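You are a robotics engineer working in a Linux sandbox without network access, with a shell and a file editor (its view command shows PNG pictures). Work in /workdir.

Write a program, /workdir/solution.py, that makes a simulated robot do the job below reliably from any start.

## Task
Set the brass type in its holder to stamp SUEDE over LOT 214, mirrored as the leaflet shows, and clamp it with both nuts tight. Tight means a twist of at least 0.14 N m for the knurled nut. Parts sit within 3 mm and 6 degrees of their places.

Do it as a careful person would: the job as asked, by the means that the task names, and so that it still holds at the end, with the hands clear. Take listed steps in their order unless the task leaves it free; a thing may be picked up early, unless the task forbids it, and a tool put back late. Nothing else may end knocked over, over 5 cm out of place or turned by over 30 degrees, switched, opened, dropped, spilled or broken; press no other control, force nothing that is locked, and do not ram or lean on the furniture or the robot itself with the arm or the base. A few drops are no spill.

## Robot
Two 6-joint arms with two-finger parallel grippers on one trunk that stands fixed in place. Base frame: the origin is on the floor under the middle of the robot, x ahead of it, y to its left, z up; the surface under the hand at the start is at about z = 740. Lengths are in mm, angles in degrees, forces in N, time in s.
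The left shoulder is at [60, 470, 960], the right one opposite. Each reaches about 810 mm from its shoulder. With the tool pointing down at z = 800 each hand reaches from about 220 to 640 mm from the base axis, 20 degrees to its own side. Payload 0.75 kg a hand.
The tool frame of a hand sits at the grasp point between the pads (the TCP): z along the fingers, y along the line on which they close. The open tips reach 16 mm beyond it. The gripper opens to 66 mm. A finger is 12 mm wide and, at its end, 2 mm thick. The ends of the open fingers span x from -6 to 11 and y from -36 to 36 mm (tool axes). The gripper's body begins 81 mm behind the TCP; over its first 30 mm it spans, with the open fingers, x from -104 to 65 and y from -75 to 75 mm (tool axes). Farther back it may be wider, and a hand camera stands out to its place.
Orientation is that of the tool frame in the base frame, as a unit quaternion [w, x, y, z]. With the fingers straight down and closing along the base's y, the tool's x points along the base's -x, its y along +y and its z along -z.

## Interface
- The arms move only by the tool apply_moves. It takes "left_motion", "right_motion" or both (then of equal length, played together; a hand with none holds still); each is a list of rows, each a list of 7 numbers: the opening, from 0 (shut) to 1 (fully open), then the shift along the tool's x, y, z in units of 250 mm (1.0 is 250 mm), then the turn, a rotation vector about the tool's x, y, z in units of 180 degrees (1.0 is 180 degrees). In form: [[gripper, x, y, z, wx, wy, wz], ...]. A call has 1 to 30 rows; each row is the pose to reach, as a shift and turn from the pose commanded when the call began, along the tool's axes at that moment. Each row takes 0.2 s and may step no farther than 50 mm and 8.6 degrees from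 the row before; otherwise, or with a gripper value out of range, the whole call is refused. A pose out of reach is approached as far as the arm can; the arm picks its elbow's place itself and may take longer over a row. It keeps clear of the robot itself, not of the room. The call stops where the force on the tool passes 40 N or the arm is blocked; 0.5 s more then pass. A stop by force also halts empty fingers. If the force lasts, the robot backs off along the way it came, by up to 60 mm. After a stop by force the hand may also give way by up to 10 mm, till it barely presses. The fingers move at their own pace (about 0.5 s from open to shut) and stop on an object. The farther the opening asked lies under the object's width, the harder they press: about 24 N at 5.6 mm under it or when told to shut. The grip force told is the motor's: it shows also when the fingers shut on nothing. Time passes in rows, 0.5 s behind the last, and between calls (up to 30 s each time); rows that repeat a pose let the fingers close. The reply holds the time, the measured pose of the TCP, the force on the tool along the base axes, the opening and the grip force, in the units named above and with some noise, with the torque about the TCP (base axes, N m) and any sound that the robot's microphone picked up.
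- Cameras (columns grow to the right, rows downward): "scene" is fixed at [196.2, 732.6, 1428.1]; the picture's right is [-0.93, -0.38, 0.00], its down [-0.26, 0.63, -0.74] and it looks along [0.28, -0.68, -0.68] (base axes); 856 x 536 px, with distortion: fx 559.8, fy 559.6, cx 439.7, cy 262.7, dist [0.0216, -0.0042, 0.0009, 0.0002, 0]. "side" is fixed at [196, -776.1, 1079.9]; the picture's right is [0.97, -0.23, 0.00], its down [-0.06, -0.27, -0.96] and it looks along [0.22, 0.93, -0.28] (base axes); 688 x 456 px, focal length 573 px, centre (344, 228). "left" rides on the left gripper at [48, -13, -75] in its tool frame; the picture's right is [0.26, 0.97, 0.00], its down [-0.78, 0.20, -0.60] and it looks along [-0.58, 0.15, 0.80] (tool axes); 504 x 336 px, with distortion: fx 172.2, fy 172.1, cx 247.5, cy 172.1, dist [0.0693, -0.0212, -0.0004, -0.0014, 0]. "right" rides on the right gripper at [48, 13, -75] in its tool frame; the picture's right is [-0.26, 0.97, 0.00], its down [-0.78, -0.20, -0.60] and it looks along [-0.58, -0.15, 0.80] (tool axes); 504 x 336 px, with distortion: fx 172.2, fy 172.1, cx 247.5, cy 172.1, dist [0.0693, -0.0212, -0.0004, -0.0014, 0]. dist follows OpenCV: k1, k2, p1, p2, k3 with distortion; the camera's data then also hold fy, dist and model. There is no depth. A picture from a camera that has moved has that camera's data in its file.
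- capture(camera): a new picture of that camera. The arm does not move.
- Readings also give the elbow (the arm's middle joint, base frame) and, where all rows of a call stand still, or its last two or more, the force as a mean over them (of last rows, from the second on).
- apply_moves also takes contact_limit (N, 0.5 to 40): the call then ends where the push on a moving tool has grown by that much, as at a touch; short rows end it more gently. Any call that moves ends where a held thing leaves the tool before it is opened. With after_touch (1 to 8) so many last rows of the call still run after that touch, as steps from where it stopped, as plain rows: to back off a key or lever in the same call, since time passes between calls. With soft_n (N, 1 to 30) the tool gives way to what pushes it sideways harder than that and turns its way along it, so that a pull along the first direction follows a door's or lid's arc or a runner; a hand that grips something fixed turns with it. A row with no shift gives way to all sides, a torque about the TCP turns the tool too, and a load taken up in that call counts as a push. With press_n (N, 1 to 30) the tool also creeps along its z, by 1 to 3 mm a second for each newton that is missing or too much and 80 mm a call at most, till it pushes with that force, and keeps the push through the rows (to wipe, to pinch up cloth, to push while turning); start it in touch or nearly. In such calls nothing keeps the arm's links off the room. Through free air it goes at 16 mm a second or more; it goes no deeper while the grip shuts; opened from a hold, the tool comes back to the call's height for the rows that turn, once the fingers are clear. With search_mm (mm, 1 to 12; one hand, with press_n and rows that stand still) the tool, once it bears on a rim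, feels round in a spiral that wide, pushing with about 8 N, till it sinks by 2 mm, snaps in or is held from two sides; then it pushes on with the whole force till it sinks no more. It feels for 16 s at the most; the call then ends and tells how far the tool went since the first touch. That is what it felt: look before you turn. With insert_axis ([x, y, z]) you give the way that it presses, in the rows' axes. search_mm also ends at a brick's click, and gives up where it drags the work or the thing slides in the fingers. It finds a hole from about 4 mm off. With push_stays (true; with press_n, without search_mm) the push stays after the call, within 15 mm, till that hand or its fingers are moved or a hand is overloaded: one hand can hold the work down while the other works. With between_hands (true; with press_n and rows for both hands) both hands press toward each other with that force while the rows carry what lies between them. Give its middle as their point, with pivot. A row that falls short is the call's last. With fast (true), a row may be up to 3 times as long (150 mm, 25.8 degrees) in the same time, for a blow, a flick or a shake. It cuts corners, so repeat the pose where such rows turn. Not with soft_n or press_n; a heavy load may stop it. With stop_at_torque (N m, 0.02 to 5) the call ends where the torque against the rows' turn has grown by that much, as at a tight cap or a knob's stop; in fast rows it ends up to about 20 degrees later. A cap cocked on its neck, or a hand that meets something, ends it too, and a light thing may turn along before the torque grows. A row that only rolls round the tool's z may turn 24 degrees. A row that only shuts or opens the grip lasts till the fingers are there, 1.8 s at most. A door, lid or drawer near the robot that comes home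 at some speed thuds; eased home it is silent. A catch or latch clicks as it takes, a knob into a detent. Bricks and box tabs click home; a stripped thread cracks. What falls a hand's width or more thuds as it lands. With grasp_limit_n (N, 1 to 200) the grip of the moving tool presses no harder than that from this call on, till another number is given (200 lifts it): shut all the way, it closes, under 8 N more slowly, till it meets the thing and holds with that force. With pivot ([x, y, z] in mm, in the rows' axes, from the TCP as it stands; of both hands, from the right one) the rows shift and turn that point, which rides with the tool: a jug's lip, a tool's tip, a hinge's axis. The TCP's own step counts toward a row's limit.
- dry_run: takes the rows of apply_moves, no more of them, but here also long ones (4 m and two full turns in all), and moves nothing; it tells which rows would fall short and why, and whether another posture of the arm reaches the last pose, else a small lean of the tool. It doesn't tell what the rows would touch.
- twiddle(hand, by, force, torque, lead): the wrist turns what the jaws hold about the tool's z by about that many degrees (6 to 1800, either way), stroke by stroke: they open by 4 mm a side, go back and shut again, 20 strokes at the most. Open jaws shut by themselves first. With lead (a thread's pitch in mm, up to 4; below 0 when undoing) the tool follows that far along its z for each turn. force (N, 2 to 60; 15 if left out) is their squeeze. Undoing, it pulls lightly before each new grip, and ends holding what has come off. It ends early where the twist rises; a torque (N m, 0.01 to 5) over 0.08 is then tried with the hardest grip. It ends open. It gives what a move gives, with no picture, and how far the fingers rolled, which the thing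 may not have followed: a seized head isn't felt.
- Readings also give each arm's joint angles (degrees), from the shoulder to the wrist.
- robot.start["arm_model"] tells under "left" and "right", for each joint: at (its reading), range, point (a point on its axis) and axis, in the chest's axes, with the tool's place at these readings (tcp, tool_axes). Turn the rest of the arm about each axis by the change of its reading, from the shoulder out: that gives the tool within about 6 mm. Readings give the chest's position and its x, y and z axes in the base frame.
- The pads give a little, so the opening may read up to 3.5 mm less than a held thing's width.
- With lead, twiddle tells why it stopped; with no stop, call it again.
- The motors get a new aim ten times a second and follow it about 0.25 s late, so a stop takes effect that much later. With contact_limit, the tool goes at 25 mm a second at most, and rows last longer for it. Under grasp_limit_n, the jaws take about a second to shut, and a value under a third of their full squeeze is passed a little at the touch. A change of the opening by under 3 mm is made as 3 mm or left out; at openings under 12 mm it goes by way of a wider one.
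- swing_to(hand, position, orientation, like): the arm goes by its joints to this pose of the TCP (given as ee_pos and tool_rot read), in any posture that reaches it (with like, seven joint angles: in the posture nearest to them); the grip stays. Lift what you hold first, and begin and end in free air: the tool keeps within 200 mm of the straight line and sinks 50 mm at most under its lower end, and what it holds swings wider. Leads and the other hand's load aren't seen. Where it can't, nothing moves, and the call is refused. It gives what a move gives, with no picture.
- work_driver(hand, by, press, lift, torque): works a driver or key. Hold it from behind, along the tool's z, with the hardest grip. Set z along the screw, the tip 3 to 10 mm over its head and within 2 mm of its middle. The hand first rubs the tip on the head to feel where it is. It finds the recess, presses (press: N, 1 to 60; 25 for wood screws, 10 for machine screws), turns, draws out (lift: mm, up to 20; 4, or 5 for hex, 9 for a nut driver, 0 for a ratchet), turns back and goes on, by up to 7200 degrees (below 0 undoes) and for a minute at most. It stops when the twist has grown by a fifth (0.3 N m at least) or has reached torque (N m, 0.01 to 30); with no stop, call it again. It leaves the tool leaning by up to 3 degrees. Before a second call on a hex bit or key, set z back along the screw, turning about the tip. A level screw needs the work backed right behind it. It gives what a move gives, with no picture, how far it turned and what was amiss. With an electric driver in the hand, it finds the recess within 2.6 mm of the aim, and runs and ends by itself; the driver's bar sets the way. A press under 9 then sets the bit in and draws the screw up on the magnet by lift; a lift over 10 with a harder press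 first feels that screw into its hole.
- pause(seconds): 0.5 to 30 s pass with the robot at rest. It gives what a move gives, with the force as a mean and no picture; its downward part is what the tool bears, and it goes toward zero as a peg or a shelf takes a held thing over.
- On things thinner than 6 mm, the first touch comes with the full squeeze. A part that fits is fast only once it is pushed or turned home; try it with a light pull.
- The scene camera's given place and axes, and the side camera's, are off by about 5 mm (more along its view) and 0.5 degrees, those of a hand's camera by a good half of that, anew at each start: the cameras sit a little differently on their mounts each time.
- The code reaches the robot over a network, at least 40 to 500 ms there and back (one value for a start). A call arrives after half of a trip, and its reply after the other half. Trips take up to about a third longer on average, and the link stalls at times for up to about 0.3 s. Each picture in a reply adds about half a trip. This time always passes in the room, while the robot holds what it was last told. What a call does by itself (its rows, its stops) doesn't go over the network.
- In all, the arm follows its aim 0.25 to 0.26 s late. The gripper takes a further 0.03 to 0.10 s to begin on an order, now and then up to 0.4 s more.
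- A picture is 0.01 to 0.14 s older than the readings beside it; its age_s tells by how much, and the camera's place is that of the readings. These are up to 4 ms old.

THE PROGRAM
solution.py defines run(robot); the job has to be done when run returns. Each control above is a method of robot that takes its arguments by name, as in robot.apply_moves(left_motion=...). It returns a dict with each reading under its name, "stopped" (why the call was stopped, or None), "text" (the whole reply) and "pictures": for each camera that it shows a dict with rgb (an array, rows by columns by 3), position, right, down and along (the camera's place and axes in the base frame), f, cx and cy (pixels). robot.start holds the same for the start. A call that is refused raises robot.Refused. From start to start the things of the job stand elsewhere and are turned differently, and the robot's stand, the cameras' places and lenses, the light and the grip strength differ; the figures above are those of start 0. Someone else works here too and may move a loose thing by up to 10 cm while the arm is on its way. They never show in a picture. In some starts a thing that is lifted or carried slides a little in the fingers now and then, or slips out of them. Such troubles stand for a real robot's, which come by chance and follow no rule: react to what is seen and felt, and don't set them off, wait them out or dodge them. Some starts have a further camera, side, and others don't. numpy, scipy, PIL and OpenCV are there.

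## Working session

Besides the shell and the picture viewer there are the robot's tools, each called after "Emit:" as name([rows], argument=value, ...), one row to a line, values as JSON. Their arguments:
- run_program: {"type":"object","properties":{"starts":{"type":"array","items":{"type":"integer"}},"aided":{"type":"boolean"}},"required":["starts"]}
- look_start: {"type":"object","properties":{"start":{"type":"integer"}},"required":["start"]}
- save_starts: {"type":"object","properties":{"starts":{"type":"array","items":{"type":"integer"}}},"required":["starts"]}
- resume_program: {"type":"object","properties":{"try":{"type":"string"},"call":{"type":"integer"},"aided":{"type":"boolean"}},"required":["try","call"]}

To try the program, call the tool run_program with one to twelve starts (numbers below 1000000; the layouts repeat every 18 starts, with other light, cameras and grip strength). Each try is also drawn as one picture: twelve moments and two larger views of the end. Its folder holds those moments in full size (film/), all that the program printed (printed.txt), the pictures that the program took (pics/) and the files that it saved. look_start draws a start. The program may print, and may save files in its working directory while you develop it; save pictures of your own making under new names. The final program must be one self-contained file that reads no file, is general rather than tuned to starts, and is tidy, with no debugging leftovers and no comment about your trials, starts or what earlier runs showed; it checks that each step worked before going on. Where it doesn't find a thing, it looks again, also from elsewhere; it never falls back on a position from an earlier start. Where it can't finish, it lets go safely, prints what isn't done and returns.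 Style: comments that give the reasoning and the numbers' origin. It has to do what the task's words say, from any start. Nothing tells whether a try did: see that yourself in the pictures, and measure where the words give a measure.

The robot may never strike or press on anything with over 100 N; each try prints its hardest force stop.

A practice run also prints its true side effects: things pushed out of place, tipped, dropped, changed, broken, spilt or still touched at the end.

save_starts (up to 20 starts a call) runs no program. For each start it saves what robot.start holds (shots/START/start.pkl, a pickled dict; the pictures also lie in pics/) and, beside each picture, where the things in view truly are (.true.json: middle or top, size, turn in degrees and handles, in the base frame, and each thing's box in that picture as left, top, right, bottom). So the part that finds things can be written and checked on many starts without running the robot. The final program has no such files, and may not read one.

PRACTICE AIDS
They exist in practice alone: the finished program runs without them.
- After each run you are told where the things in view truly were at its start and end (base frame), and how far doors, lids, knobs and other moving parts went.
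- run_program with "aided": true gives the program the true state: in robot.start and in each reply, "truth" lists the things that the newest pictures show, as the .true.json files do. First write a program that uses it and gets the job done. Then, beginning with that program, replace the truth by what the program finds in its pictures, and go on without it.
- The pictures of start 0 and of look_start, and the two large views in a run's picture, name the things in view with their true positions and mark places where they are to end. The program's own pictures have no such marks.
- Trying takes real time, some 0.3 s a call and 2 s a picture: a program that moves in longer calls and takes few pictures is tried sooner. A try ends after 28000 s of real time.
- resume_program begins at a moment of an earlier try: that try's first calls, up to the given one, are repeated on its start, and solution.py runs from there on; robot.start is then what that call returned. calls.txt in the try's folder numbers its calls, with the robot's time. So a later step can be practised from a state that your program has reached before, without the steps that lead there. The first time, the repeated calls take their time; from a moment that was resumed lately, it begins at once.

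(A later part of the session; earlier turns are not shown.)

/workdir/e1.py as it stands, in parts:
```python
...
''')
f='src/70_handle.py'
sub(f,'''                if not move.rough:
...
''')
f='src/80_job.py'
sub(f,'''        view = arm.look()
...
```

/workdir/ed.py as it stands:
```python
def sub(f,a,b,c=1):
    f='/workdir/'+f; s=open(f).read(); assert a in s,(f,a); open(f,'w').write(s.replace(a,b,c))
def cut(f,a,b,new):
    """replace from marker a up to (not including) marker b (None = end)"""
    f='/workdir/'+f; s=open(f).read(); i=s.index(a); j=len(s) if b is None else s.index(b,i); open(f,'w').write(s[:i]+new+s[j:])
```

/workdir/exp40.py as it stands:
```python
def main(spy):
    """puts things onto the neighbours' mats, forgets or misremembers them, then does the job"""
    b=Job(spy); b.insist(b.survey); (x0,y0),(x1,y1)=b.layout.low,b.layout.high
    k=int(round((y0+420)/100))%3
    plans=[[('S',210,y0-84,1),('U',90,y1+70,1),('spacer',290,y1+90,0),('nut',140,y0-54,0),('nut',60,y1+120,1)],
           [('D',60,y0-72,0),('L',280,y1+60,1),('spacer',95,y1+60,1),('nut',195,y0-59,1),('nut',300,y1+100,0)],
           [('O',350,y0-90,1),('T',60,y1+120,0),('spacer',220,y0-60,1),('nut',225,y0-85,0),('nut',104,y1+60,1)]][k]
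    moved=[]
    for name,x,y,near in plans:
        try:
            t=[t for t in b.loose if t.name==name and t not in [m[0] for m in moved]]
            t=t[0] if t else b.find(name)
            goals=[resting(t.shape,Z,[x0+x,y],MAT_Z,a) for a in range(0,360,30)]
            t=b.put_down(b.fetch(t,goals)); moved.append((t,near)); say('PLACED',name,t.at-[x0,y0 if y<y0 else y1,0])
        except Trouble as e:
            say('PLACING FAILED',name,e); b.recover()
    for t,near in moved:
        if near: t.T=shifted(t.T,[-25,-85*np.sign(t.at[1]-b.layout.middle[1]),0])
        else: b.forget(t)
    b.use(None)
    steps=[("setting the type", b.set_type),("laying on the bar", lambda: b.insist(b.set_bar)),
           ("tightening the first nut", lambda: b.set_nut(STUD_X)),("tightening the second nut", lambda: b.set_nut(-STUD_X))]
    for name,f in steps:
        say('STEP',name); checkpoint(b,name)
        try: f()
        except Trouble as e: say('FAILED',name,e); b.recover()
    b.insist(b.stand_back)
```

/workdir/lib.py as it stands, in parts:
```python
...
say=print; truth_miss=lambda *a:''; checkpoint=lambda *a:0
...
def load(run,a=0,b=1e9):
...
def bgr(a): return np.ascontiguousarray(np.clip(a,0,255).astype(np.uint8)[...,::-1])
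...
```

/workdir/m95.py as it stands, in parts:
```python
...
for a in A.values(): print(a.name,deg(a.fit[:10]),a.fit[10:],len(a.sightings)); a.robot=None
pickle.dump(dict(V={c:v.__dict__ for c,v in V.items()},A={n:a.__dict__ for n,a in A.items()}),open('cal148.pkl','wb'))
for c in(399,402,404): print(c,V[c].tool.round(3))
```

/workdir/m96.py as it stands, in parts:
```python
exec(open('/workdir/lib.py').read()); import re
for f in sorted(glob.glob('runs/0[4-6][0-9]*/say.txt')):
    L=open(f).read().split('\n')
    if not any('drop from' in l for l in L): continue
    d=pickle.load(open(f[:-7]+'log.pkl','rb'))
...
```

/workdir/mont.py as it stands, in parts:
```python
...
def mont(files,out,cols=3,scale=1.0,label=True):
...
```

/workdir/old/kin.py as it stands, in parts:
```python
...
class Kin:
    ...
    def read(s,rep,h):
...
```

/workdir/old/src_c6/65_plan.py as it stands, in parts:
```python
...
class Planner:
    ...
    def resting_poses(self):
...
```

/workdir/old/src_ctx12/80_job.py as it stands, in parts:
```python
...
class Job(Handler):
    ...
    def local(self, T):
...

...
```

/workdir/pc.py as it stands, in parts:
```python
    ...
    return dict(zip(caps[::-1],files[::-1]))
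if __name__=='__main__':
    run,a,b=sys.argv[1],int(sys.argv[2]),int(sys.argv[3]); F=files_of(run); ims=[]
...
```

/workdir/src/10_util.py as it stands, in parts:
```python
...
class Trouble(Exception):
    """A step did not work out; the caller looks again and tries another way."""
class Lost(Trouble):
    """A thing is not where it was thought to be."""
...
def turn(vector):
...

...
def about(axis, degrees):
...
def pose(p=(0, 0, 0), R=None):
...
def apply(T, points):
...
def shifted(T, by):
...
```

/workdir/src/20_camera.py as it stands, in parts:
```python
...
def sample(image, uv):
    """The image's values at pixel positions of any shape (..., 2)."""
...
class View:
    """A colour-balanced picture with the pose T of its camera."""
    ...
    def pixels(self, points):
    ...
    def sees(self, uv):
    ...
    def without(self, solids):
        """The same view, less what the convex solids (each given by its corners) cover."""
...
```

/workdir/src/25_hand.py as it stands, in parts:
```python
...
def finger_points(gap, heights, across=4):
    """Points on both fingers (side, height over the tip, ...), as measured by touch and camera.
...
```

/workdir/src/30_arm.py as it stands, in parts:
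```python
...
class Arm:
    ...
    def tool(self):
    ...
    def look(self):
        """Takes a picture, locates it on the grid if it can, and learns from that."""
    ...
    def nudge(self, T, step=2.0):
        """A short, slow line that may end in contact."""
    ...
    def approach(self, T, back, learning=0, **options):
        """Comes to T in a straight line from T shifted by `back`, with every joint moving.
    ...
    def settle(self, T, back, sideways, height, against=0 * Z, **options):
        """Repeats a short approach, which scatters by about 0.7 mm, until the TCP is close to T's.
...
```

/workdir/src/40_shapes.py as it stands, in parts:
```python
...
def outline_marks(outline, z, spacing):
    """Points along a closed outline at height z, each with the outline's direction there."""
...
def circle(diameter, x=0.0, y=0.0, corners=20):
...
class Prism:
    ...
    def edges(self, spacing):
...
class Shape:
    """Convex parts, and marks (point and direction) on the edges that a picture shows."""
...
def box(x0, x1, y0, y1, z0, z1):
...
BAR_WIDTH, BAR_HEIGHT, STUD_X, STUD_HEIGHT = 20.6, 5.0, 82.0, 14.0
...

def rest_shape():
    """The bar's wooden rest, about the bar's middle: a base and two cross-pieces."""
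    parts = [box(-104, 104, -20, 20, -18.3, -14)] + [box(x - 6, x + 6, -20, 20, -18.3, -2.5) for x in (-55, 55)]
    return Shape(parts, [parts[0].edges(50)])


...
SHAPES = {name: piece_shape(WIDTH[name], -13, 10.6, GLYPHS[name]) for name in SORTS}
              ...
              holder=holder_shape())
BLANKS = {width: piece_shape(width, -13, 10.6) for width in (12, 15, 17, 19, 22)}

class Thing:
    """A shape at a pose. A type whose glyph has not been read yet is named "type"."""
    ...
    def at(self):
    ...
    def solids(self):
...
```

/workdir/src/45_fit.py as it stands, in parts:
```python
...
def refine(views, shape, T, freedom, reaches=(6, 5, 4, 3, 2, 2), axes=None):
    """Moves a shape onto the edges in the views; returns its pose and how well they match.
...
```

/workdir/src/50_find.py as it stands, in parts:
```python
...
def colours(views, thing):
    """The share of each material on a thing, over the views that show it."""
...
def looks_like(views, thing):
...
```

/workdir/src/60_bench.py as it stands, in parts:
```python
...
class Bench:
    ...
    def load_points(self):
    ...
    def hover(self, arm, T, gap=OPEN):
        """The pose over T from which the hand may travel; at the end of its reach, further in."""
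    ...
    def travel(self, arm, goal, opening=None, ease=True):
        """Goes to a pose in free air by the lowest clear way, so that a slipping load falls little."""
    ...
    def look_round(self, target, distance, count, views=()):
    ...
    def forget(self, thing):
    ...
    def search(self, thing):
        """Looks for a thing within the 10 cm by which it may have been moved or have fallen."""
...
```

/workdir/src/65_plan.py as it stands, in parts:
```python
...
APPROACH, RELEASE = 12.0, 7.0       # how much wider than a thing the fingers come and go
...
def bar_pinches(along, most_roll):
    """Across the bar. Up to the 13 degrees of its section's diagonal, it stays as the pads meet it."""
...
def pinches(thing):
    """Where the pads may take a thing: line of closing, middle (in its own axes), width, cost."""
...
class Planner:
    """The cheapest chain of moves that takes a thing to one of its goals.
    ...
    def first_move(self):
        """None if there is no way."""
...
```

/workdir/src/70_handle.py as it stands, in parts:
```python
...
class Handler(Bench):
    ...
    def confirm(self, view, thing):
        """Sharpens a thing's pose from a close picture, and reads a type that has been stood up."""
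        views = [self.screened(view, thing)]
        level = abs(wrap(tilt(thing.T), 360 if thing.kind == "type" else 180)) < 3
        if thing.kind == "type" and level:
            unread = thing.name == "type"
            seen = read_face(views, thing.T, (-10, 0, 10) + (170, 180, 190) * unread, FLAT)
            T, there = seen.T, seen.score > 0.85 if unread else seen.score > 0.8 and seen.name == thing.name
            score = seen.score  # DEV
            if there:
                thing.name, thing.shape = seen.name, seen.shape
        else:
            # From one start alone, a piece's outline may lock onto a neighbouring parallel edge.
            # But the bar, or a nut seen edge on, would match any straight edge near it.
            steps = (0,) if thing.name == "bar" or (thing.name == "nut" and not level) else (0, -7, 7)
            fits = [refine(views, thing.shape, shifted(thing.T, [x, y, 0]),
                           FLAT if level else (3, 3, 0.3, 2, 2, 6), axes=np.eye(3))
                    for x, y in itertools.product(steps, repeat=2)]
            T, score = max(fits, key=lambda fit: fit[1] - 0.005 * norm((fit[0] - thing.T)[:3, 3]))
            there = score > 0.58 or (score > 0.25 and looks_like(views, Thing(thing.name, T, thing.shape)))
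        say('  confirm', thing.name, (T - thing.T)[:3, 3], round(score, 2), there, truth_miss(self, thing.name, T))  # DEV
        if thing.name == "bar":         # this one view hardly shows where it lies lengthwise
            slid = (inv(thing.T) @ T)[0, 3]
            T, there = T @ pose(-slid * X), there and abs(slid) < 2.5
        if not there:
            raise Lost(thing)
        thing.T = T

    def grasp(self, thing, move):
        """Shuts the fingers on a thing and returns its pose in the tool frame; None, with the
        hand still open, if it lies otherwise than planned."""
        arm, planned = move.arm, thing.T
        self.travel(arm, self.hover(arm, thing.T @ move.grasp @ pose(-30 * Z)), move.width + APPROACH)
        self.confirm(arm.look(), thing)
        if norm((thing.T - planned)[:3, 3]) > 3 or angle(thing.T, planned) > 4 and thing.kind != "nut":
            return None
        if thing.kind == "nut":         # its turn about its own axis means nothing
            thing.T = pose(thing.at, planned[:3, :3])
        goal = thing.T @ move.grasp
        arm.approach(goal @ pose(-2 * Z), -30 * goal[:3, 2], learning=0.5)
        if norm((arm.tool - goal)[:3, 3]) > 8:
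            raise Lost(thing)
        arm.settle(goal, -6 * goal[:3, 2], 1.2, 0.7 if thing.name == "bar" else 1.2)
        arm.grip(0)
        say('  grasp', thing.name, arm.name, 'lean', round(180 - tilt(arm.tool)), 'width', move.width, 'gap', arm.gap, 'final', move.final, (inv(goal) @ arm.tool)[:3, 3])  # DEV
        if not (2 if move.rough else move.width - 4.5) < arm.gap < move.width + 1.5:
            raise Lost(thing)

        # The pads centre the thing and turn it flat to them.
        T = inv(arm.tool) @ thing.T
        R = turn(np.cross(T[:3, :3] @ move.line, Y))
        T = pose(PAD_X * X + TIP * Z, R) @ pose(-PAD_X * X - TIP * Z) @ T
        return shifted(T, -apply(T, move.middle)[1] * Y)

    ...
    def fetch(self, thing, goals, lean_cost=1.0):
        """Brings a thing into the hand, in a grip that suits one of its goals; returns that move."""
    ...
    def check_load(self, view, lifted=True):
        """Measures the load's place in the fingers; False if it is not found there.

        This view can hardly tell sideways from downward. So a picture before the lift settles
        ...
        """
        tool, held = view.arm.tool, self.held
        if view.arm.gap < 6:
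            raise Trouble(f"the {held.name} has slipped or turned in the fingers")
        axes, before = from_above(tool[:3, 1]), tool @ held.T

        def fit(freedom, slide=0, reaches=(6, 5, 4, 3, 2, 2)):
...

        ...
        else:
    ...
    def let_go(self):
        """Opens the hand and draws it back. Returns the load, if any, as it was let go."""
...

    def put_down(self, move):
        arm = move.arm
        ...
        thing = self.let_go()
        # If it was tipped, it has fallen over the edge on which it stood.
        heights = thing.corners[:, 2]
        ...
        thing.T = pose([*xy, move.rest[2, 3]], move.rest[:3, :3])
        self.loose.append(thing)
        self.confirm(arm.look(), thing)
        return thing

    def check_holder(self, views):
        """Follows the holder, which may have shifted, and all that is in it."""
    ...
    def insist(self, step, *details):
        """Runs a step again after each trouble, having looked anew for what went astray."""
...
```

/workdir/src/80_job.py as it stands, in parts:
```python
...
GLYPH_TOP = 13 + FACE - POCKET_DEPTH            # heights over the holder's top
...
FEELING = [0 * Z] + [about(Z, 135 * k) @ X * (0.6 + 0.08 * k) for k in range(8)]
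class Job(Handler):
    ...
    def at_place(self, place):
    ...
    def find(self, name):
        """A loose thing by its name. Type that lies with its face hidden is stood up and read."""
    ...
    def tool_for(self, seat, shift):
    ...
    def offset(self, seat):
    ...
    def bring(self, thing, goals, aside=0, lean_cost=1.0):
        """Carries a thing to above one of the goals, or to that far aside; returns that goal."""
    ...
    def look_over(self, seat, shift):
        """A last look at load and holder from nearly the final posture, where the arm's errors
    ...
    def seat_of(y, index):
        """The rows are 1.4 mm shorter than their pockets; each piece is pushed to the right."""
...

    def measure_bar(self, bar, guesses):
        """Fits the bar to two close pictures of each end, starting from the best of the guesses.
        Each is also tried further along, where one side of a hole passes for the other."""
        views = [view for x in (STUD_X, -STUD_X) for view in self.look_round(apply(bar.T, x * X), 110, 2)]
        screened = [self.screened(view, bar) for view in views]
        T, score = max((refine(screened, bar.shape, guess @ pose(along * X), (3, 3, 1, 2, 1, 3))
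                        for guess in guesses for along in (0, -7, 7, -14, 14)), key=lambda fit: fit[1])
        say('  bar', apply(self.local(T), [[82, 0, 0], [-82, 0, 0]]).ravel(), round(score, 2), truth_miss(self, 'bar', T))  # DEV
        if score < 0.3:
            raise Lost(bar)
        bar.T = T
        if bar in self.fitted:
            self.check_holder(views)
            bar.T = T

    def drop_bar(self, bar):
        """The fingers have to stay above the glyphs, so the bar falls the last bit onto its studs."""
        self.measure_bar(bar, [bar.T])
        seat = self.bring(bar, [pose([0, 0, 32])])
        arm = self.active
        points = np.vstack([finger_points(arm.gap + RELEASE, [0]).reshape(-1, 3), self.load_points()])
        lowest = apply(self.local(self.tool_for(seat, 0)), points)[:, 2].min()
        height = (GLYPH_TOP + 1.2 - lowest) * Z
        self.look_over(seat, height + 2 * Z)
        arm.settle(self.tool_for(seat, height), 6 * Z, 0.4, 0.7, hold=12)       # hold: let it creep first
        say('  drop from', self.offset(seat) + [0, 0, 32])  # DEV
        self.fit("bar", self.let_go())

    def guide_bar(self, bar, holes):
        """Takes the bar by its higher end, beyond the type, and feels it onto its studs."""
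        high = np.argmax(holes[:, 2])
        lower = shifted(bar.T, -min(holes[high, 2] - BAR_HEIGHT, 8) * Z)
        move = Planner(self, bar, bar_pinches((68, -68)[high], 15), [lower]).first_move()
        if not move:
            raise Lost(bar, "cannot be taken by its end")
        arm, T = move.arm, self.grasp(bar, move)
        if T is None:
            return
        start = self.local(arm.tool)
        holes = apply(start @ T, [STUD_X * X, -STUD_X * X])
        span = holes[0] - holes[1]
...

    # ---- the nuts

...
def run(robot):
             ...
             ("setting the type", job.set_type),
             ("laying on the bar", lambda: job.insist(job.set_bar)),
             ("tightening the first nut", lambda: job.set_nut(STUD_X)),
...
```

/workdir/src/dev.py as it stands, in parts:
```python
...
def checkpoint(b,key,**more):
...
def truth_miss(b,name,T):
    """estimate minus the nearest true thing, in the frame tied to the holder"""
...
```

```bash
cd /workdir && cp -r src old/src_ctx14a && cat > m97.py <<'E'
exec(open('/workdir/lib.py').read())
D=pickle.load(open('cal148.pkl','rb')); V={}
for c,d in D['V'].items(): v=View.__new__(View); v.__dict__.update(d); V[c]=v
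def edge_shape():
    top=0.8; bar=box(-95,95,-BAR_HEIGHT/2,BAR_HEIGHT/2,top-BAR_WIDTH,top)
    R=about(X,90); holes=[outline_marks(circle(7,x),z,1) for x in(-STUD_X,STUD_X) for z in(-2.5,2.5)]
    holes=[np.c_[m[:,:3]@R.T+[0,0,top-BAR_WIDTH/2],m[:,3:]@R.T] for m in holes]
    return Shape([bar],[bar.edges(4)]+holes)
EDGE=edge_shape()
def types_of(H): return [Thing(LINES[y][i],H@Job.seat_of(y,i)) for y in LINES for i in range(len(LINES[y]))]
def trial(views,H):
    sol=[s for t in types_of(H) for s in t.solids]
    sc=[v.without(sol+Thing('holder',H).solids[1:]*0) for v in views]
    heights=np.array([0,STUD_HEIGHT,GLYPH_TOP+1])+2.5
    flat=[H@pose([0,0,(a+b)/2],turn(Y*(b-a)/2/STUD_X)) for a,b in itertools.product(heights,repeat=2)]
    edge=[H@pose([0,y,BAR_WIDTH-0.8]) for y in(-7,7)]
    out=[]
    for shape,gs in((SHAPES['bar'],flat),(EDGE,edge)):
        T,s=max((refine(sc,shape,g@pose(a*X),(3,3,1,2,1,3)) for g in gs for a in(0,-7,7,-14,14)),key=lambda f:f[1])
        th=Thing('bar',T,shape); L=inv(H)@T
        out.append(f"{s:.2f} {apply(L,[[82,0,0],[-82,0,0]]).ravel().round(1)} roll {deg(np.arcsin(L[2,1])):.0f} blue {colours(sc,th)['blue']:.2f}")
    seat=H@pose([0,0,2.5]); P=apply(seat,[(x,y,2.5) for x in(-91,-72,-62,62,72,91) for y in(-7,0,7)])
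    sh=[sample(v.classes['blue'],v.pixels(P)[v.sees(v.pixels(P))]).mean()/255 for v in sc if v.sees(v.pixels(P)).any()]
    return ' | '.join(out)+f' seatblue {np.round(sh,2)}'
if __name__=='__main__':
    H=pose([410-21.7,170-21,HOLDER_TOP],about(Z,-90))
    H,s=refine([V[c] for c in(380,382,384)],SHAPES['holder'],H,FLAT); print(H[:3,3],yaw(H),s)
    for g in((410,412,414,416),(429,431,433,435),(447-1,449,451,453),(463,465,467,469)):
        print(g,trial([V[c] for c in g],H))
E
python3 m97.py
```

```text
Traceback (most recent call last):
  File "/workdir/m97.py", line 27, in <module>
    H,s=refine([V[c] for c in(380,382,384)],SHAPES['holder'],H,FLAT); print(H[:3,3],yaw(H),s)
                ~^^^
KeyError: 380
```

```bash
cd /workdir && sed -i 's/(380,382,384)/(382,384,386)/; s/(447-1,449,451,453)/(447,449,451,453)/' m97.py && python3 -c "
import pickle;print(sorted(pickle.load(open('cal148.pkl','rb'))['V']))" && sed -i 's/(447,449,451,453)/(445,447,449,451)/' m97.py && python3 m97.py
```

```text
[382, 384, 386, 388, 390, 392, 395, 399, 402, 404, 410, 412, 414, 416, 419, 423, 425, 427, 429, 431, 433, 435, 439, 441, 443, 445, 447, 449, 451, 453, 457, 459, 461, 463, 465, 467, 469]
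[388.92 149.82 763.66] -90.12693253453577 0.30022356378818627
(410, 412, 414, 416) 0.27 [ 88.1  -0.3  15.  -75.9  -1.7  15.6] roll -4 blue 0.20 | 0.60 [ 81.9   9.   20.7 -82.1   8.9  20.6] roll -0 blue 0.60 seatblue [0.28 0.   0.18 0.18]
(429, 431, 433, 435) 0.34 [ 82.3   1.7  18.1 -81.7   1.5  18.4] roll 5 blue 0.15 | 0.60 [ 82.4   8.3  18.6 -81.6   8.2  19.4] roll 2 blue 0.29 seatblue [0.18 0.01 0.   0.08]
(445, 447, 449, 451) 0.30 [ 77.3   1.1  23.4 -86.7  -0.6  21.4] roll 2 blue 0.17 | 0.56 [ 81.7   9.   20.5 -82.3   9.   20.7] roll -0 blue 0.43 seatblue [0.26 0.46 0.14 0.13]
(463, 465, 467, 469) 0.33 [ 82.5   1.4   2.4 -81.5   1.    3.5] roll -2 blue 0.07 | 0.49 [ 81.8   9.1  20.2 -82.2   8.6  20. ] roll -0 blue 0.24 seatblue [0.49 0.   0.05 0.08]
```

```bash
cd /workdir && cat > m98.py <<'E'
__name__='x'; exec(open('/workdir/m97.py').read()); import re
from multiprocessing import Pool
def one(f):
    out=[]; L=open(f).read().split('\n'); run=f[5:-8]; seen=False
    for i,l in enumerate(L):
        seen|='drop from' in l
        if seen and '  bar [' in l:
            c=int(l[1:].split()[0]); d,Vs=load(run,c-14,c); Vs=Vs[-4:]
            keys=[k for k in('tightening the first nut','laying on the bar') if k in d['dump']]
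            if not keys: continue
            H=d['dump'][keys[0]]['holder']['T']; H,_=refine(Vs,SHAPES['holder'],H,FLAT)
            out.append(f"{run} {c} "+re.sub(r' +',' ',trial(Vs,H)))
    return out
import multiprocessing.pool
for o in multiprocessing.pool.ThreadPool(4).map(one,sorted(glob.glob('runs/05[1-9]*/say.txt')+glob.glob('runs/061*/say.txt')+glob.glob('runs/045*/say.txt'))):
    for l in o: print(l)
E
time python3 m98.py > m98.txt; cut -c1-175 m98.txt | awk -F'|' '{split($2,a," "); n=split($2,b,"seatblue"); print $1,"| edge",a[1],b[2]}' | sed 's/_start/_/; s/\[[^]]*\] roll/roll/' | paste - - | cut -c1-200
```

```text
045_10 457 0.30 roll 0 blue 0.54  | edge 0.18  [1. 0.86 0.68 0.89]	045_6 480 0.38 roll 1 blue 0.70  | edge 0.23  [0.61 0.54 0.69 0.61]
045_6 509 0.68 roll 1 blue 0.92  | edge 0.49  [0.87 0.74]	045_6 539 0.68 roll -1 blue 0.98  | edge 0.37  [0.66 0.57]
045_6 553 0.42 roll -2 blue 0.46  | edge 0.36  [0.57 0.29 0.61 0.51]	045_8 405 0.29 roll -1 blue 0.51  | edge 0.13  [0.5 0.54 0.72 0.8 ]
051_11 464 0.28 roll 0 blue 0.52  | edge 0.15  [0.75 0.76 0.75 0.28]	051_14 408 0.27 roll 0 blue 0.49  | edge 0.19  [0.28 0.22 0.9 0.58]
051_14 423 0.44 roll 1 blue 0.63  | edge 0.21  [0.82 0.64 0.77]	051_14 438 0.54 roll 2 blue 0.41  | edge 0.34  [1. 0.28 1. ]
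051_14 453 0.41 roll 1 blue 0.50  | edge 0.32  [0.87 0.59 0.49]	051_15 430 0.30 roll 1 blue 0.45  | edge 0.24  [0.22 0.14 0.78 0.76]
051_16 400 0.37 roll 1 blue 0.50  | edge 0.15  [0.42 0.32 0.7 0.23]	051_16 415 0.44 roll 0 blue 0.77  | edge 0.20  [1. 0.76 0.97]
051_35 487 0.43 roll -1 blue 0.35  | edge 0.24  [0.44 0.28 0.14 0.5 ]	052_3 407 0.36 roll -1 blue 0.53  | edge 0.33  [0.53 0.6 0.98 0.69]
052_3 423 0.64 roll 2 blue 0.82  | edge 0.22  [1. 0.85 0.37]	052_3 435 0.59 roll 1 blue 0.74  | edge 0.27  [0.91 0.69 0.78 0.82]
052_3 448 0.61 roll 0 blue 0.48  | edge 0.34  [0.82 1. 0.46 0.6 ]	052_3 461 0.46 roll -2 blue 0.39  | edge 0.21  [0.21 0.85 0.23 0.83]
052_3 474 0.54 roll 2 blue 0.39  | edge 0.24  [0.94 0.31 0. 0.46]	052_3 487 0.50 roll -0 blue 0.50  | edge 0.22  [0.82 0.58 0.34 0.11]
052_3 502 0.51 roll -1 blue 0.64  | edge 0.32  [0.86 0.19 0.8 ]	052_37 496 0.28 roll 1 blue 0.67  | edge 0.13  [0.88 0.86 0.52 0.57]
052_38 505 0.39 roll 0 blue 0.38  | edge 0.20  [0.32 0.52 0.81]	052_41 453 0.33 roll 1 blue 0.43  | edge 0.25  [0.48 0.5 0.45 0.32]
052_6 560 0.41 roll -0 blue 0.47  | edge 0.29  [0.35 0.29 0.67 0.78]	054_23 464 0.61 roll -0 blue 0.32  | edge 0.20  [0.87 0.74 0. 0.8 ]
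054_36 586 0.50 roll -1 blue 0.75  | edge 0.18  [0.89 0.43 0.69 0.68]	054_39 780 0.58 roll 1 blue 0.34  | edge 0.36  [0.25 0.9 0.13 0.84]
054_42 639 0.40 roll 3 blue 0.56  | edge 0.24  [0.43 0.84 0.01 1. ]	054_53 660 0.49 roll -1 blue 0.67  | edge 0.23  [0.74 0.97 0.75 0.69]
055_55 516 0.53 roll 0 blue 0.63  | edge 0.21  [0.65 0.68 0.61 0.01]	055_56 471 0.52 roll -0 blue 0.42  | edge 0.27  [0.56 0.72 0.62 0.26]
055_62 434 0.58 roll 1 blue 0.64  | edge 0.28  [0.94 0.66 0.08 0.78]	055_64 1249 0.46 roll 1 blue 0.56  | edge 0.18  [0.52 0.48 0.94 0.63]
055_67 470 0.50 roll -1 blue 0.73  | edge 0.23  [0.73 0.69 0.68 0.82]	058_58 382 0.58 roll 1 blue 0.46  | edge 0.25  [0.52 0.48 0.45 0.64]
058_61 405 0.48 roll -1 blue 0.43  | edge 0.25  [0.36 0.21 0.48 0.67]	058_63 367 0.51 roll 2 blue 0.29  | edge 0.25  [0.27 0.05 0.11 0.83]
058_65 419 0.59 roll 1 blue 0.38  | edge 0.22  [0.16 0.62 0.36 0.4 ]	058_66 467 0.55 roll -1 blue 0.43  | edge 0.28  [0.83 0.82 0.29 0.68]
058_82 464 0.53 roll 0 blue 0.76  | edge 0.24  [0.84 0.85 0.3 0.88]	059_57 585 0.49 roll 1 blue 0.36  | edge 0.26  [0.89 0.23 0.09 0.97]
059_60 546 0.52 roll 1 blue 0.61  | edge 0.25  [0.87 0.23 0.82 0.9 ]	059_68 528 0.53 roll 1 blue 0.62  | edge 0.19  [0.64 0.41 0.59 0.86]
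059_69 487 0.61 roll 2 blue 0.66  | edge 0.31  [0.69 0.99 0.82 0.63]	059_70 505 0.47 roll 1 blue 0.61  | edge 0.18  [0.59 0.94 0.86 0.42]
059_71 561 0.51 roll -1 blue 0.51  | edge 0.19  [0.24 1. 0.36 0.9 ]	061_126 734 0.44 roll -0 blue 0.75  | edge 0.21  [0.8 0.83 0.6 0.68]
061_127 1824 0.21 roll 1 blue 0.85  | edge 0.16  [0.65 0.82 0.66 0.78]	061_127 1848 0.17 roll 0 blue 0.59  | edge 0.17  [0.4 0.55 0.52 0.26]
061_127 1889 0.17 roll 0 blue 0.34  | edge 0.26  [0.21 0.56 0.6 0. ]	061_127 1950 0.20 roll 0 blue 0.06  | edge 0.24  [0. 0. 0. 0.17]
061_127 1966 0.18 roll -0 blue 0.21  | edge 0.29  [0.2 0.61 0.32 0.02]	061_127 1985 0.20 roll 0 blue 0.12  | edge 0.25  [0.33 0. 0.24 0.09]
061_127 2004 0.18 roll 0 blue 0.23  | edge 0.26  [0. 0.33 0.04 0.32]	061_127 2022 0.17 roll -0 blue 0.28  | edge 0.21  [0.08 0.5 0.31 0.36]
061_127 2042 0.17 roll -0 blue 0.14  | edge 0.27  [0.23 0. 0.03 0.32]	061_127 2068 0.63 roll 1 blue 0.45  | edge 0.22  [0.46 0.01 0.39 0.42]
061_140 722 0.51 roll 0 blue 0.70  | edge 0.17  [0.64 0.25 0.95 0.93]	
real	1m18.320s
user	1m23.366s
sys	0m19.792s
```

```bash
cd /workdir && awk '/STEP laying/,/STEP tightening the first/' runs/061_start127/say.txt | grep -vE "holder|slide" | cut -c1-170 | sed 's/  */ /g' | head -60
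```

```text
[1792 3930s] STEP laying on the bar
[1802 3955s] bar [-106.35 -157. -5.89 -181.26 -11.1 -5.14] 0.53 true[ 0.12 10.62 0.19] yaw 0 tilt 1/0
[1804 3958s] confirm bar [-0.2 -0.16 0.01] 0.46 True true[-0.08 10.46 0.19] yaw 0 tilt 1/0
[1807 3965s] grasp bar left lean 13 width 21.15528060038614 gap 20.8 final True [0.57 0.1 0.37]
[1808 3965s] load bar [-0. 0.03 -0.11] [ 0.39 -0.06 -0.02] 0.5 gap 20.8 true[ 0. 10.2 -0.34] yaw 0 tilt 1/0
[1811 3973s] load bar [-0. 0.15 -0.29] [ 0.23 0.46 -0.03] 0.49 gap 20.8 true[-0.01 10.21 0.57] yaw 0 tilt 1/2
[1813 3975s] load bar [-0. -0.11 -0.38] [0.44 0.18 0.13] 0.52 gap 20.8 true[ 0.04 10.38 0.76] yaw 0 tilt 0/2
[1814 3980s] drop from [-0.01 0.03 21.51]
[1824 3998s] bar [ 81.99 -0.84 16.08 -81.86 -2.85 22.62] 0.31 true[-1.71 9.45 0.17] yaw -1 tilt 2/17
[1827 4008s] confirm bar [2.52 0.42 0. ] 0.42 True true[0.82 9.87 0.17] yaw 0 tilt 2/17
[1830 4014s] grasp bar left lean 2 width 20.6 gap 0.0 final True [0.21 0.47 0.74]
[1830 4014s] TROUBLE the bar is not where it was expected
[1848 4053s] bar [ 78.92 -1.66 20.45 -82.66 -26.32 7.01] 0.58 true[ 0.26 10.06 -0.44] yaw 1 tilt 22/23
[1850 4060s] confirm bar [-0.02 -0.36 0.02] 0.57 True true[ 0.24 9.7 -0.42] yaw 1 tilt 21/23
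[1855 4071s] grasp bar left lean 21 width 20.6 gap 20.5 final False [0.38 0.27 0.47]
[1862 4085s] confirm bar [ 0.24 -0.69 0.01] 0.56 True true[-0.74 9.87 0.51] yaw -0 tilt 0/0
[1864 4087s] confirm bar [ 0.05 -0.84 0.01] 0.58 True true[-0.68 9.72 0.52] yaw -0 tilt 0/0
[1867 4094s] grasp bar left lean 7 width 20.6 gap 20.5 final True [0.49 0.12 0.9 ]
[1868 4094s] load bar [0. 0.19 0.06] [ 0.1 0.53 -0.17] 0.55 gap 20.5 true[-0.55 10.23 0.87] yaw -0 tilt 1/0
[1872 4106s] load bar [-0. -0.3 -0.45] [ 0.04 0.15 -0.16] 0.6 gap 20.5 true[0.23 9.79 1.15] yaw 0 tilt 0/0
[1874 4108s] load bar [-0. 0.01 -0.38] [-0.19 0.23 -0.15] 0.61 gap 20.5 true[ 0.29 10.1 1.49] yaw 0 tilt 0/1
[1879 4131s] drop from [ 0.25 0.08 22.11]
[1889 4148s] bar [ 82.26 -0.08 19.86 -81.73 1.06 20.29] 0.58 true[-0.52 10.31 -0.12] yaw -0 tilt 0/0
[1950 4258s] bar [ 81.17 -0.81 2.81 -82.82 1.05 2.55] 0.22 true[-0.26 6.9 7.44] yaw -1 tilt 2/0
[1950 4258s] TROUBLE the bar is not where it was expected
[1966 4290s] bar [ 78.68 13.06 20.22 -85.32 12.86 20.35] 0.53 true[-0.5 10.01 0.05] yaw 0 tilt 1/0
[1969 4298s] confirm bar [ 0.46 -0.19 0. ] 0.47 False true[-0.04 9.82 0.05] yaw 0 tilt 1/0
[1969 4298s] TROUBLE the bar is not where it was expected
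[1985 4329s] bar [ 78.33 13.2 20.82 -85.67 13.02 20.01] 0.55 true[-0.23 9.75 0.18] yaw 0 tilt 1/0
[1987 4333s] confirm bar [0.8 0.28 0. ] 0.5 False true[ 0.57 10.03 0.18] yaw 0 tilt 1/0
[1987 4333s] TROUBLE the bar is not where it was expected
[2004 4364s] bar [ 78.88 13.01 20.51 -85.12 12.82 20.86] 0.6 true[-0.67 10.12 0.45] yaw 0 tilt 0/0
[2006 4367s] confirm bar [0.82 0.1 0. ] 0.49 False true[ 0.15 10.22 0.45] yaw 0 tilt 0/0
[2006 4367s] TROUBLE the bar is not where it was expected
[2022 4397s] bar [ 78.86 13.02 21.26 -85.14 12.87 21.06] 0.53 true[-0.66 10.09 0.92] yaw 0 tilt 1/0
[2025 4408s] confirm bar [ 1.21 -0.01 0. ] 0.51 False true[ 0.55 10.07 0.93] yaw 0 tilt 1/0
[2025 4408s] TROUBLE the bar is not where it was expected
[2042 4438s] bar [ 78.69 12.79 19.91 -85.31 12.76 20.28] 0.58 true[-0.44 10.18 -0.14] yaw 0 tilt 2/0
[2044 4441s] confirm bar [-0.26 -0.18 0. ] 0.52 True true[-0.7 10.01 -0.14] yaw -0 tilt 2/0
[2048 4450s] grasp bar left lean 2 width 20.6 gap 20.5 final True [0.37 1.41 0.47]
[2049 4450s] load bar [0. 0.21 0.01] [-0.45 -0.48 0.05] 0.54 gap 20.5 true[ 0.42 10.23 -0.69] yaw -0 tilt 2/0
[2049 4450s] slant 23 1 0
[2052 4454s] load bar [-0. -0.35 -0.52] [ 0.29 0.47 -0.24] 0.59 gap 20.5 true[0.16 9.99 0.48] yaw 0 tilt 1/2
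[2054 4456s] load bar [-0. 0.01 -0.59] [ 0.14 0.32 -0.05] 0.62 gap 20.5 true[-0.05 10.51 1.07] yaw 0 tilt 0/1
[2058 4475s] drop from [-0.19 0.25 22.01]
[2068 4492s] bar [ 81.87 -0.6 2.5 -82.13 -0.58 2.58] 0.62 true[-0.31 10.35 -0.65] yaw 0 tilt 1/0
[2068 4492s] STEP tightening the first nut
```

```bash
cd /workdir && cat > m99.py <<'E'
exec(open('/workdir/lib.py').read()); import re
ims=[]
for c in (1827,1969,1987,2006,2025,2044):
    d,V=load('061_start127',c,c); v=V[0]; im=bgr(v.rgb); ims.append(im)
mont(ims,'tmp.png',3)
for f in sorted(glob.glob('runs/0[4-6][0-9]*/say.txt')):
    for l in open(f):
        if 'confirm bar' in l and 'False' in l: print(f[5:-8],re.sub(' +',' ',l.strip())[:120])
s=[float(re.search(r'\] +([0-9.]+) True',l).group(1)) for f in glob.glob('runs/0[4-6][0-9]*/say.txt') for l in open(f) if 'confirm bar' in l and ' True' in l]
print(np.percentile(s,[0,5,25,50,100]))
E
python3 m99.py
```

```text
052_start3 [410 1004s] confirm bar [-0.68 3.18 -0.01] 0.14 False true[-2.72 2.98 8.59] yaw -1 tilt 6/0
059_start57 [535 1175s] confirm bar [ 1.9 -2.17 -0. ] 0.07 False true[11.38 -0.21 0.5 ] yaw 3 tilt 0/0
061_start127 [1969 4298s] confirm bar [ 0.46 -0.19 0. ] 0.47 False true[-0.04 9.82 0.05] yaw 0 tilt 1/0
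061_start127 [1987 4333s] confirm bar [0.8 0.28 0. ] 0.5 False true[ 0.57 10.03 0.18] yaw 0 tilt 1/0
061_start127 [2006 4367s] confirm bar [0.82 0.1 0. ] 0.49 False true[ 0.15 10.22 0.45] yaw 0 tilt 0/0
061_start127 [2025 4408s] confirm bar [ 1.21 -0.01 0. ] 0.51 False true[ 0.55 10.07 0.93] yaw 0 tilt 1/0
[0.25 0.4  0.45 0.52 0.72]
```

View /workdir/tmp.png

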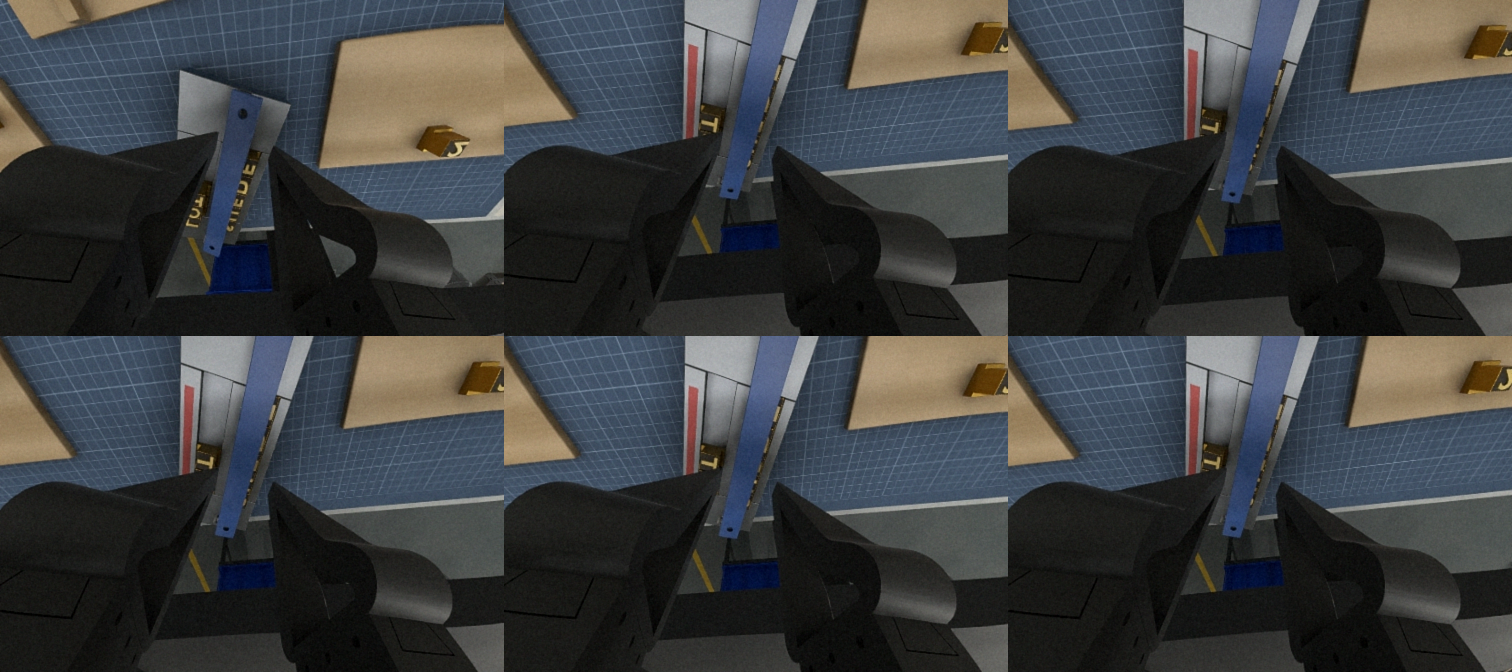

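```bash
cd /workdir && cat exp40.py | head -30; grep -n "def outline_marks" -A14 src/40_shapes.py; grep -n "class Lost" -B4 -A8 src/10_util.py; grep -n "def yaw" -A4 src/10_util.py;  grep -n "def tilt" -A4 src/10_util.py; ls runs | tail -40 | tr '\n' ' '
```

```text
def main(spy):
    """puts things onto the neighbours' mats, forgets or misremembers them, then does the job"""
    b=Job(spy); b.insist(b.survey); (x0,y0),(x1,y1)=b.layout.low,b.layout.high
    k=int(round((y0+420)/100))%3
    plans=[[('S',210,y0-84,1),('U',90,y1+70,1),('spacer',290,y1+90,0),('nut',140,y0-54,0),('nut',60,y1+120,1)],
           [('D',60,y0-72,0),('L',280,y1+60,1),('spacer',95,y1+60,1),('nut',195,y0-59,1),('nut',300,y1+100,0)],
           [('O',350,y0-90,1),('T',60,y1+120,0),('spacer',220,y0-60,1),('nut',225,y0-85,0),('nut',104,y1+60,1)]][k]
    moved=[]
    for name,x,y,near in plans:
        try:
            t=[t for t in b.loose if t.name==name and t not in [m[0] for m in moved]]
            t=t[0] if t else b.find(name)
            goals=[resting(t.shape,Z,[x0+x,y],MAT_Z,a) for a in range(0,360,30)]
            t=b.put_down(b.fetch(t,goals)); moved.append((t,near)); say('PLACED',name,t.at-[x0,y0 if y<y0 else y1,0])
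        except Trouble as e:
            say('PLACING FAILED',name,e); b.recover()
    for t,near in moved:
        if near: t.T=shifted(t.T,[-25,-85*np.sign(t.at[1]-b.layout.middle[1]),0])
        else: b.forget(t)
    b.use(None)
    steps=[("setting the type", b.set_type),("laying on the bar", lambda: b.insist(b.set_bar)),
           ("tightening the first nut", lambda: b.set_nut(STUD_X)),("tightening the second nut", lambda: b.set_nut(-STUD_X))]
    for name,f in steps:
        say('STEP',name); checkpoint(b,name)
        try: f()
        except Trouble as e: say('FAILED',name,e); b.recover()
    b.insist(b.stand_back)
5:def outline_marks(outline, z, spacing):
6-    """Points along a closed outline at height z, each with the outline's direction there."""
7-    corners = np.c_[outline, np.full(len(outline), z)]
8-    return np.vstack([line_marks(a, b, spacing) for a, b in zip(corners, np.roll(corners, -1, 0))])
9-
10-
11-def line_marks(a, b, spacing):
12-    a, b = np.asarray(a, float), np.asarray(b, float)
13-    count = max(round(norm(b - a) / spacing), 1)
14-    return np.c_[a + np.outer((np.arange(count) + 0.5) / count, b - a), [unit(b - a)] * count]
15-
16-
17-def rectangle(x0, x1, y0, y1):
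18-    return np.array([[x0, y0], [x1, y0], [x1, y1], [x0, y1]], float)
19-
19-class Trouble(Exception):
20-    """A step did not work out; the caller looks again and tries another way."""
21-
22-
23:class Lost(Trouble):
24-    """A thing is not where it was thought to be."""
25-
26-    def __init__(self, thing, why="is not where it was expected"):
27-        super().__init__(f"the {thing.name} {why}")
28-        self.thing = thing
29-
30-
31-# ---------------------------------------------------------------- poses (4 x 4 matrices, mm)
79:def yaw(T):
80-    return deg(np.arctan2(T[1, 0] - T[0, 1], T[0, 0] + T[1, 1]))
81-
82-
83-def unit(v):
75:def tilt(T):
76-    return deg(np.arccos(np.clip(T[2, 2], -1, 1)))
77-
78-
79-def yaw(T):
054_start39 054_start42 054_start53 055_start55 055_start56 055_start62 055_start64 055_start67 056_start56 057_start56 058_start58 058_start61 058_start63 058_start65 058_start66 058_start82 059_start57 059_start60 059_start68 059_start69 059_start70 059_start71 060_start108 060_start111 060_start113 060_start114 060_start120 060_start125 061_start126 061_start127 061_start140 062_start144 062_start145 062_start146 062_start147 062_start148 062_start149 063_start148 064_start148 065_start148 
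```

```bash
cd /workdir && python3 - <<'E'
exec(open('ed.py').read())
sub('src/40_shapes.py','''def rest_shape():''','''def on_edge_shape():
    """The bar standing on a long edge. Fingers go 2.2 mm below a bar's origin; here they may
    go 4 mm down its faces, and 2.7 mm where it stands between the rows of type."""
    bar = box(-95, 95, -BAR_HEIGHT / 2, BAR_HEIGHT / 2, 1.8 - BAR_WIDTH, 1.8)
    holes = np.vstack([outline_marks(circle(7, x), side * BAR_HEIGHT / 2, 1)
                       for x in (-STUD_X, STUD_X) for side in (-1, 1)])[:, [0, 2, 1, 3, 5, 4]]
    holes[:, 2] += (bar.z0 + bar.z1) / 2
    return Shape([bar], [bar.edges(4), holes])


def rest_shape():''')
sub('src/40_shapes.py','''BLANKS = {''','''ON_EDGE = on_edge_shape()
BLANKS = {''')
sub('src/65_plan.py','''    if thing.name == "bar":
        return bar_pinches(0, 10)
''','''    if thing.shape is ON_EDGE:
        return [(s * Y, 0 * Z, BAR_HEIGHT, 0) for s in (1, -1)]
    if thing.name == "bar":
        return bar_pinches(0, 10)
''')
sub('src/65_plan.py','''    if thing.name == "bar":
        return [hold for along in (0, 35, -35) for hold in bar_pinches(along, 30)]
''','''    if thing.shape is ON_EDGE:
        return [(line, along * X, *rest) for line, _, *rest in pinches(thing) for along in (15, -15, 35, -35)]
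    if thing.name == "bar":
        return [hold for along in (0, 35, -35) for hold in bar_pinches(along, 30)]
''')
# handling
sub('src/70_handle.py','''            there = score > 0.58 or (score > 0.25 and looks_like(views, Thing(thing.name, T, thing.shape)))
''','''            there = (score > (SURE if thing.name == "bar" else 0.58)
                     or (score > 0.25 and looks_like(views, Thing(thing.name, T, thing.shape))))
''')
sub('src/70_handle.py','''        if not (2 if move.rough else move.width - 4.5) < arm.gap''','''        if not (2 if move.rough else max(move.width - 4.5, 2)) < arm.gap''')
sub('src/70_handle.py','''        if view.arm.gap < 6:
''','''        if view.arm.gap < (2 if held.shape is ON_EDGE else 6):
''')
cut('src/70_handle.py','    def put_down(self, move):','        # If it was tipped','''    def release_at(self, move):
        arm = move.arm
        self.travel(arm, self.hover(arm, move.target @ inv(self.held.T), arm.gap))
        if not move.rough:              # else it may well have turned in the pads
            self.check_load(arm.look())
        self.lower(move.target @ inv(self.held.T))
        return self.let_go()

    def put_down(self, move):
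        thing = self.release_at(move)
''')
sub('src/70_handle.py','''        self.loose.append(thing)
        self.confirm(arm.look(), thing)
        return thing
''','''        self.loose.append(thing)
        self.confirm(move.arm.look(), thing)
        return thing
''')
cut('src/80_job.py','    def measure_bar(','    # ---- the nuts','''    def measure_bar(self, bar, guesses):
        """Fits the bar to two close pictures of each end, starting from the best of the guesses.
        Each is also tried further along, where one side of a hole passes for the other."""
        views = [view for x in (STUD_X, -STUD_X) for view in self.look_round(apply(bar.T, x * X), 110, 2)]
        screened = [self.screened(view, bar) for view in views]

        def best(shape, poses, freedom):
            return max((refine(screened, shape, T @ pose(along * X), freedom)
                        for T in poses for along in (0, -7, 7, -14, 14)), key=lambda fit: fit[1])

        flat, score = best(SHAPES["bar"], guesses, (3, 3, 1, 2, 1, 3))
        # It may also have rolled onto an edge.
        grounds = [pose([*bar.at[:2], z], about(Z, yaw(bar.T))) for z in self.grounds(bar.at[:2])[:2]]
        upright, rival = best(ON_EDGE, [T @ pose([0, y, -ON_EDGE.parts[0].z0]) for T in grounds for y in (-8, 0, 8)],
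                              (3, 3, 0.2, 8, 0.2, 3))
        T = upright if rival > max(score, 0.35) else flat  # DEV
        say('  bar', apply(self.local(T), [[82, 0, 0], [-82, 0, 0]]).ravel(), round(score, 2), 'edge', round(rival, 2), 'roll', round(deg(self.local(T)[2, 1])), truth_miss(self, 'bar', T))  # DEV
        if rival > max(score, 0.35):
            bar.T, bar.shape = upright, ON_EDGE
        elif score > 0.3:
            bar.T, bar.shape = flat, SHAPES["bar"]
        else:
            raise Lost(bar)
        if bar in self.fitted:
            seen = bar.T
            self.check_holder(views)
            bar.T = seen

    def topple_bar(self, bar):
        """Lays a bar flat that stands on its edge: it is let go on a free spot, leaning twice as
        far as it can stand."""
        self.forget(bar)
        self.loose.append(bar)
        self.search(self.release_at(self.fetch(bar, self.resting_poses(bar, [about(X, 27) @ Z]))))

    def drop_bar(self, bar):
        """The fingers have to stay above the glyphs, so the bar falls the last bit onto its studs."""
        seat = self.bring(bar, [pose([0, 0, 32])])
        arm = self.active
        points = np.vstack([finger_points(arm.gap + RELEASE, [0]).reshape(-1, 3), self.load_points()])
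        lowest = apply(self.local(self.tool_for(seat, 0)), points)[:, 2].min()
        height = (GLYPH_TOP + 1.2 - lowest) * Z
        self.look_over(seat, height + 2 * Z)
        arm.settle(self.tool_for(seat, height), 6 * Z, 0.4, 0.7, hold=12)       # hold: let it creep first
        say('  drop from', self.offset(seat) + [0, 0, 32], 'line', round(deg(arm.tool[2, 1]))); checkpoint(self, 'drop')  # DEV
        self.fit("bar", self.let_go())

    def guide_bar(self, bar, holes):
        """Takes the bar by its higher end, beyond the type, and feels it onto its studs."""
        high = np.argmax(holes[:, 2])
        # Over its studs and with no roll, it keeps only its slope.
        straight = pose([0, 0, holes[:, 2].mean()], turn(Y * (holes[1, 2] - holes[0, 2]) / 2 / STUD_X)
                        @ about(Z, 180 * (holes[0, 0] < 0)))
        fall = min(holes[high, 2] - BAR_HEIGHT / 2, 12)
        lower = self.holder.T @ shifted(straight, -min(fall - BAR_HEIGHT / 2, 8) * Z)
        move = Planner(self, bar, bar_pinches((68, -68)[high], 15), [lower]).first_move()
        if not move:
            raise Lost(bar, "cannot be taken by its end")
        arm, T = move.arm, self.grasp(bar, move)
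        if T is None:
            return
        start = arm.tool
        for shift in FEELING:
            over = self.holder.T @ shifted(straight, shift + Z) @ inv(T)
            arm.approach(over, 4 * Z)
            arm.nudge(shifted(over, -fall * Z))
            say('  guided', (self.local(arm.tool) - self.local(over))[:3, 3] + shift + Z, fall)  # DEV
            if (start - arm.tool)[2, 3] > fall - 4:
                break
        self.let_go()

    def advance_bar(self):
        """One step toward its seat, after a look at how the bar lies; True once it is down."""
        bar = self.at_place("bar") or self.find("bar")
        holes = apply(self.local(bar.T), [STUD_X * X, -STUD_X * X])
        if bar in self.loose and (abs(holes[:, :2]) < [STUD_X + 12, 8]).all():
            self.loose.remove(self.fit("bar", bar))         # it lies between the rows already
        guesses = [bar.T]
        if bar in self.fitted:
            # Each end lies on the holder, on its stud's tip or on the type; or one edge on each of those two.
            heights = np.array([0, STUD_HEIGHT, GLYPH_TOP + 1]) + BAR_HEIGHT / 2
            seats = [pose([0, 0, (a + b) / 2], turn(Y * (b - a) / 2 / STUD_X))
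                     for a, b in itertools.product(heights, repeat=2)]
            seats += [pose([0, 3 * side, 19], about(X, 17 * side)) for side in (1, -1)]
            guesses = [self.holder.T @ seat for seat in seats]
        self.measure_bar(bar, guesses)
        holes = apply(self.local(bar.T), [STUD_X * X, -STUD_X * X])
        if bar.shape is ON_EDGE:
            self.topple_bar(bar)
        elif bar in self.loose:
            self.drop_bar(bar)
        elif holes[:, 2].max() > BAR_HEIGHT / 2 + 3.5:      # the heights scatter by 1 mm
            self.guide_bar(bar, holes)
        else:
            self.travel_z = TRAVEL_Z
            return True
        return False

    def set_bar(self):
        if not any(self.insist(self.advance_bar) for _ in range(25)):
            raise Trouble("the bar does not go down over its studs")

''')
sub('src/80_job.py','''("laying on the bar", lambda: job.insist(job.set_bar)),''','''("laying on the bar", job.set_bar),''')
E
git -C /workdir status 2>/dev/null | head -1; awk '/guided/' runs/05[1-9]*/say.txt runs/045*/say.txt runs/061*/say.txt | sed 's/  */ /g' | head -70 | paste - - - | cut -c1-170
```

```text
[417 874s] guided [-0.82 0.09 0.5 ] 2.6307179501739126	[432 905s] guided [-0.33 -0.11 0.11] 2.0236071274407923	[447 939s] guided [ 0.11 0.15 -0.12] 1.9070786818318286
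[409 980s] guided [ -0.85 -0.07 -11.47] 14.435591611510041	[487 1193s] guided [ 1.23 2.51 -0.08] 15.410939183313072	[489 1197s] guided [ 2. 2.76 -0.16] 15.410939183313072
[491 1202s] guided [ 1.4 3.2 -0.26] 15.410939183313072	[493 1207s] guided [ 0.71 2.6 -0.69] 15.410939183313072	[495 1212s] guided [ 0.89 2.97 -0.56] 15.410939183313072
[497 1217s] guided [ 0.17 3.03 -0.68] 15.410939183313072	[499 1222s] guided [ 1.34 2.93 -0.97] 15.410939183313072	[501 1227s] guided [ 1.84 3.94 -0.88] 15.410939183313072
[503 1232s] guided [-0.1 2.55 -1.31] 15.410939183313072	[517 1264s] guided [ 1.81 1.71 -0.12] 15.332455735938705	[519 1268s] guided [ 2.56 2.03 -0.43] 15.332455735938705
[521 1274s] guided [ 2.34 2.85 -0.61] 15.332455735938705	[523 1278s] guided [ 2.69 2.2 -0.55] 15.332455735938705	[525 1283s] guided [ 3.35 2.39 -0.91] 15.332455735938705
[527 1288s] guided [ 1.21 1.05 -0.81] 15.332455735938705	[529 1293s] guided [ 3.35 1.95 -0.7 ] 15.332455735938705	[531 1297s] guided [ 3.44 2.64 -0.86] 15.332455735938705
[533 1302s] guided [ 2.19 2.08 -0.94] 15.332455735938705	[547 1332s] guided [ -0.03 0.09 -12.05] 15.861474816713333	
```

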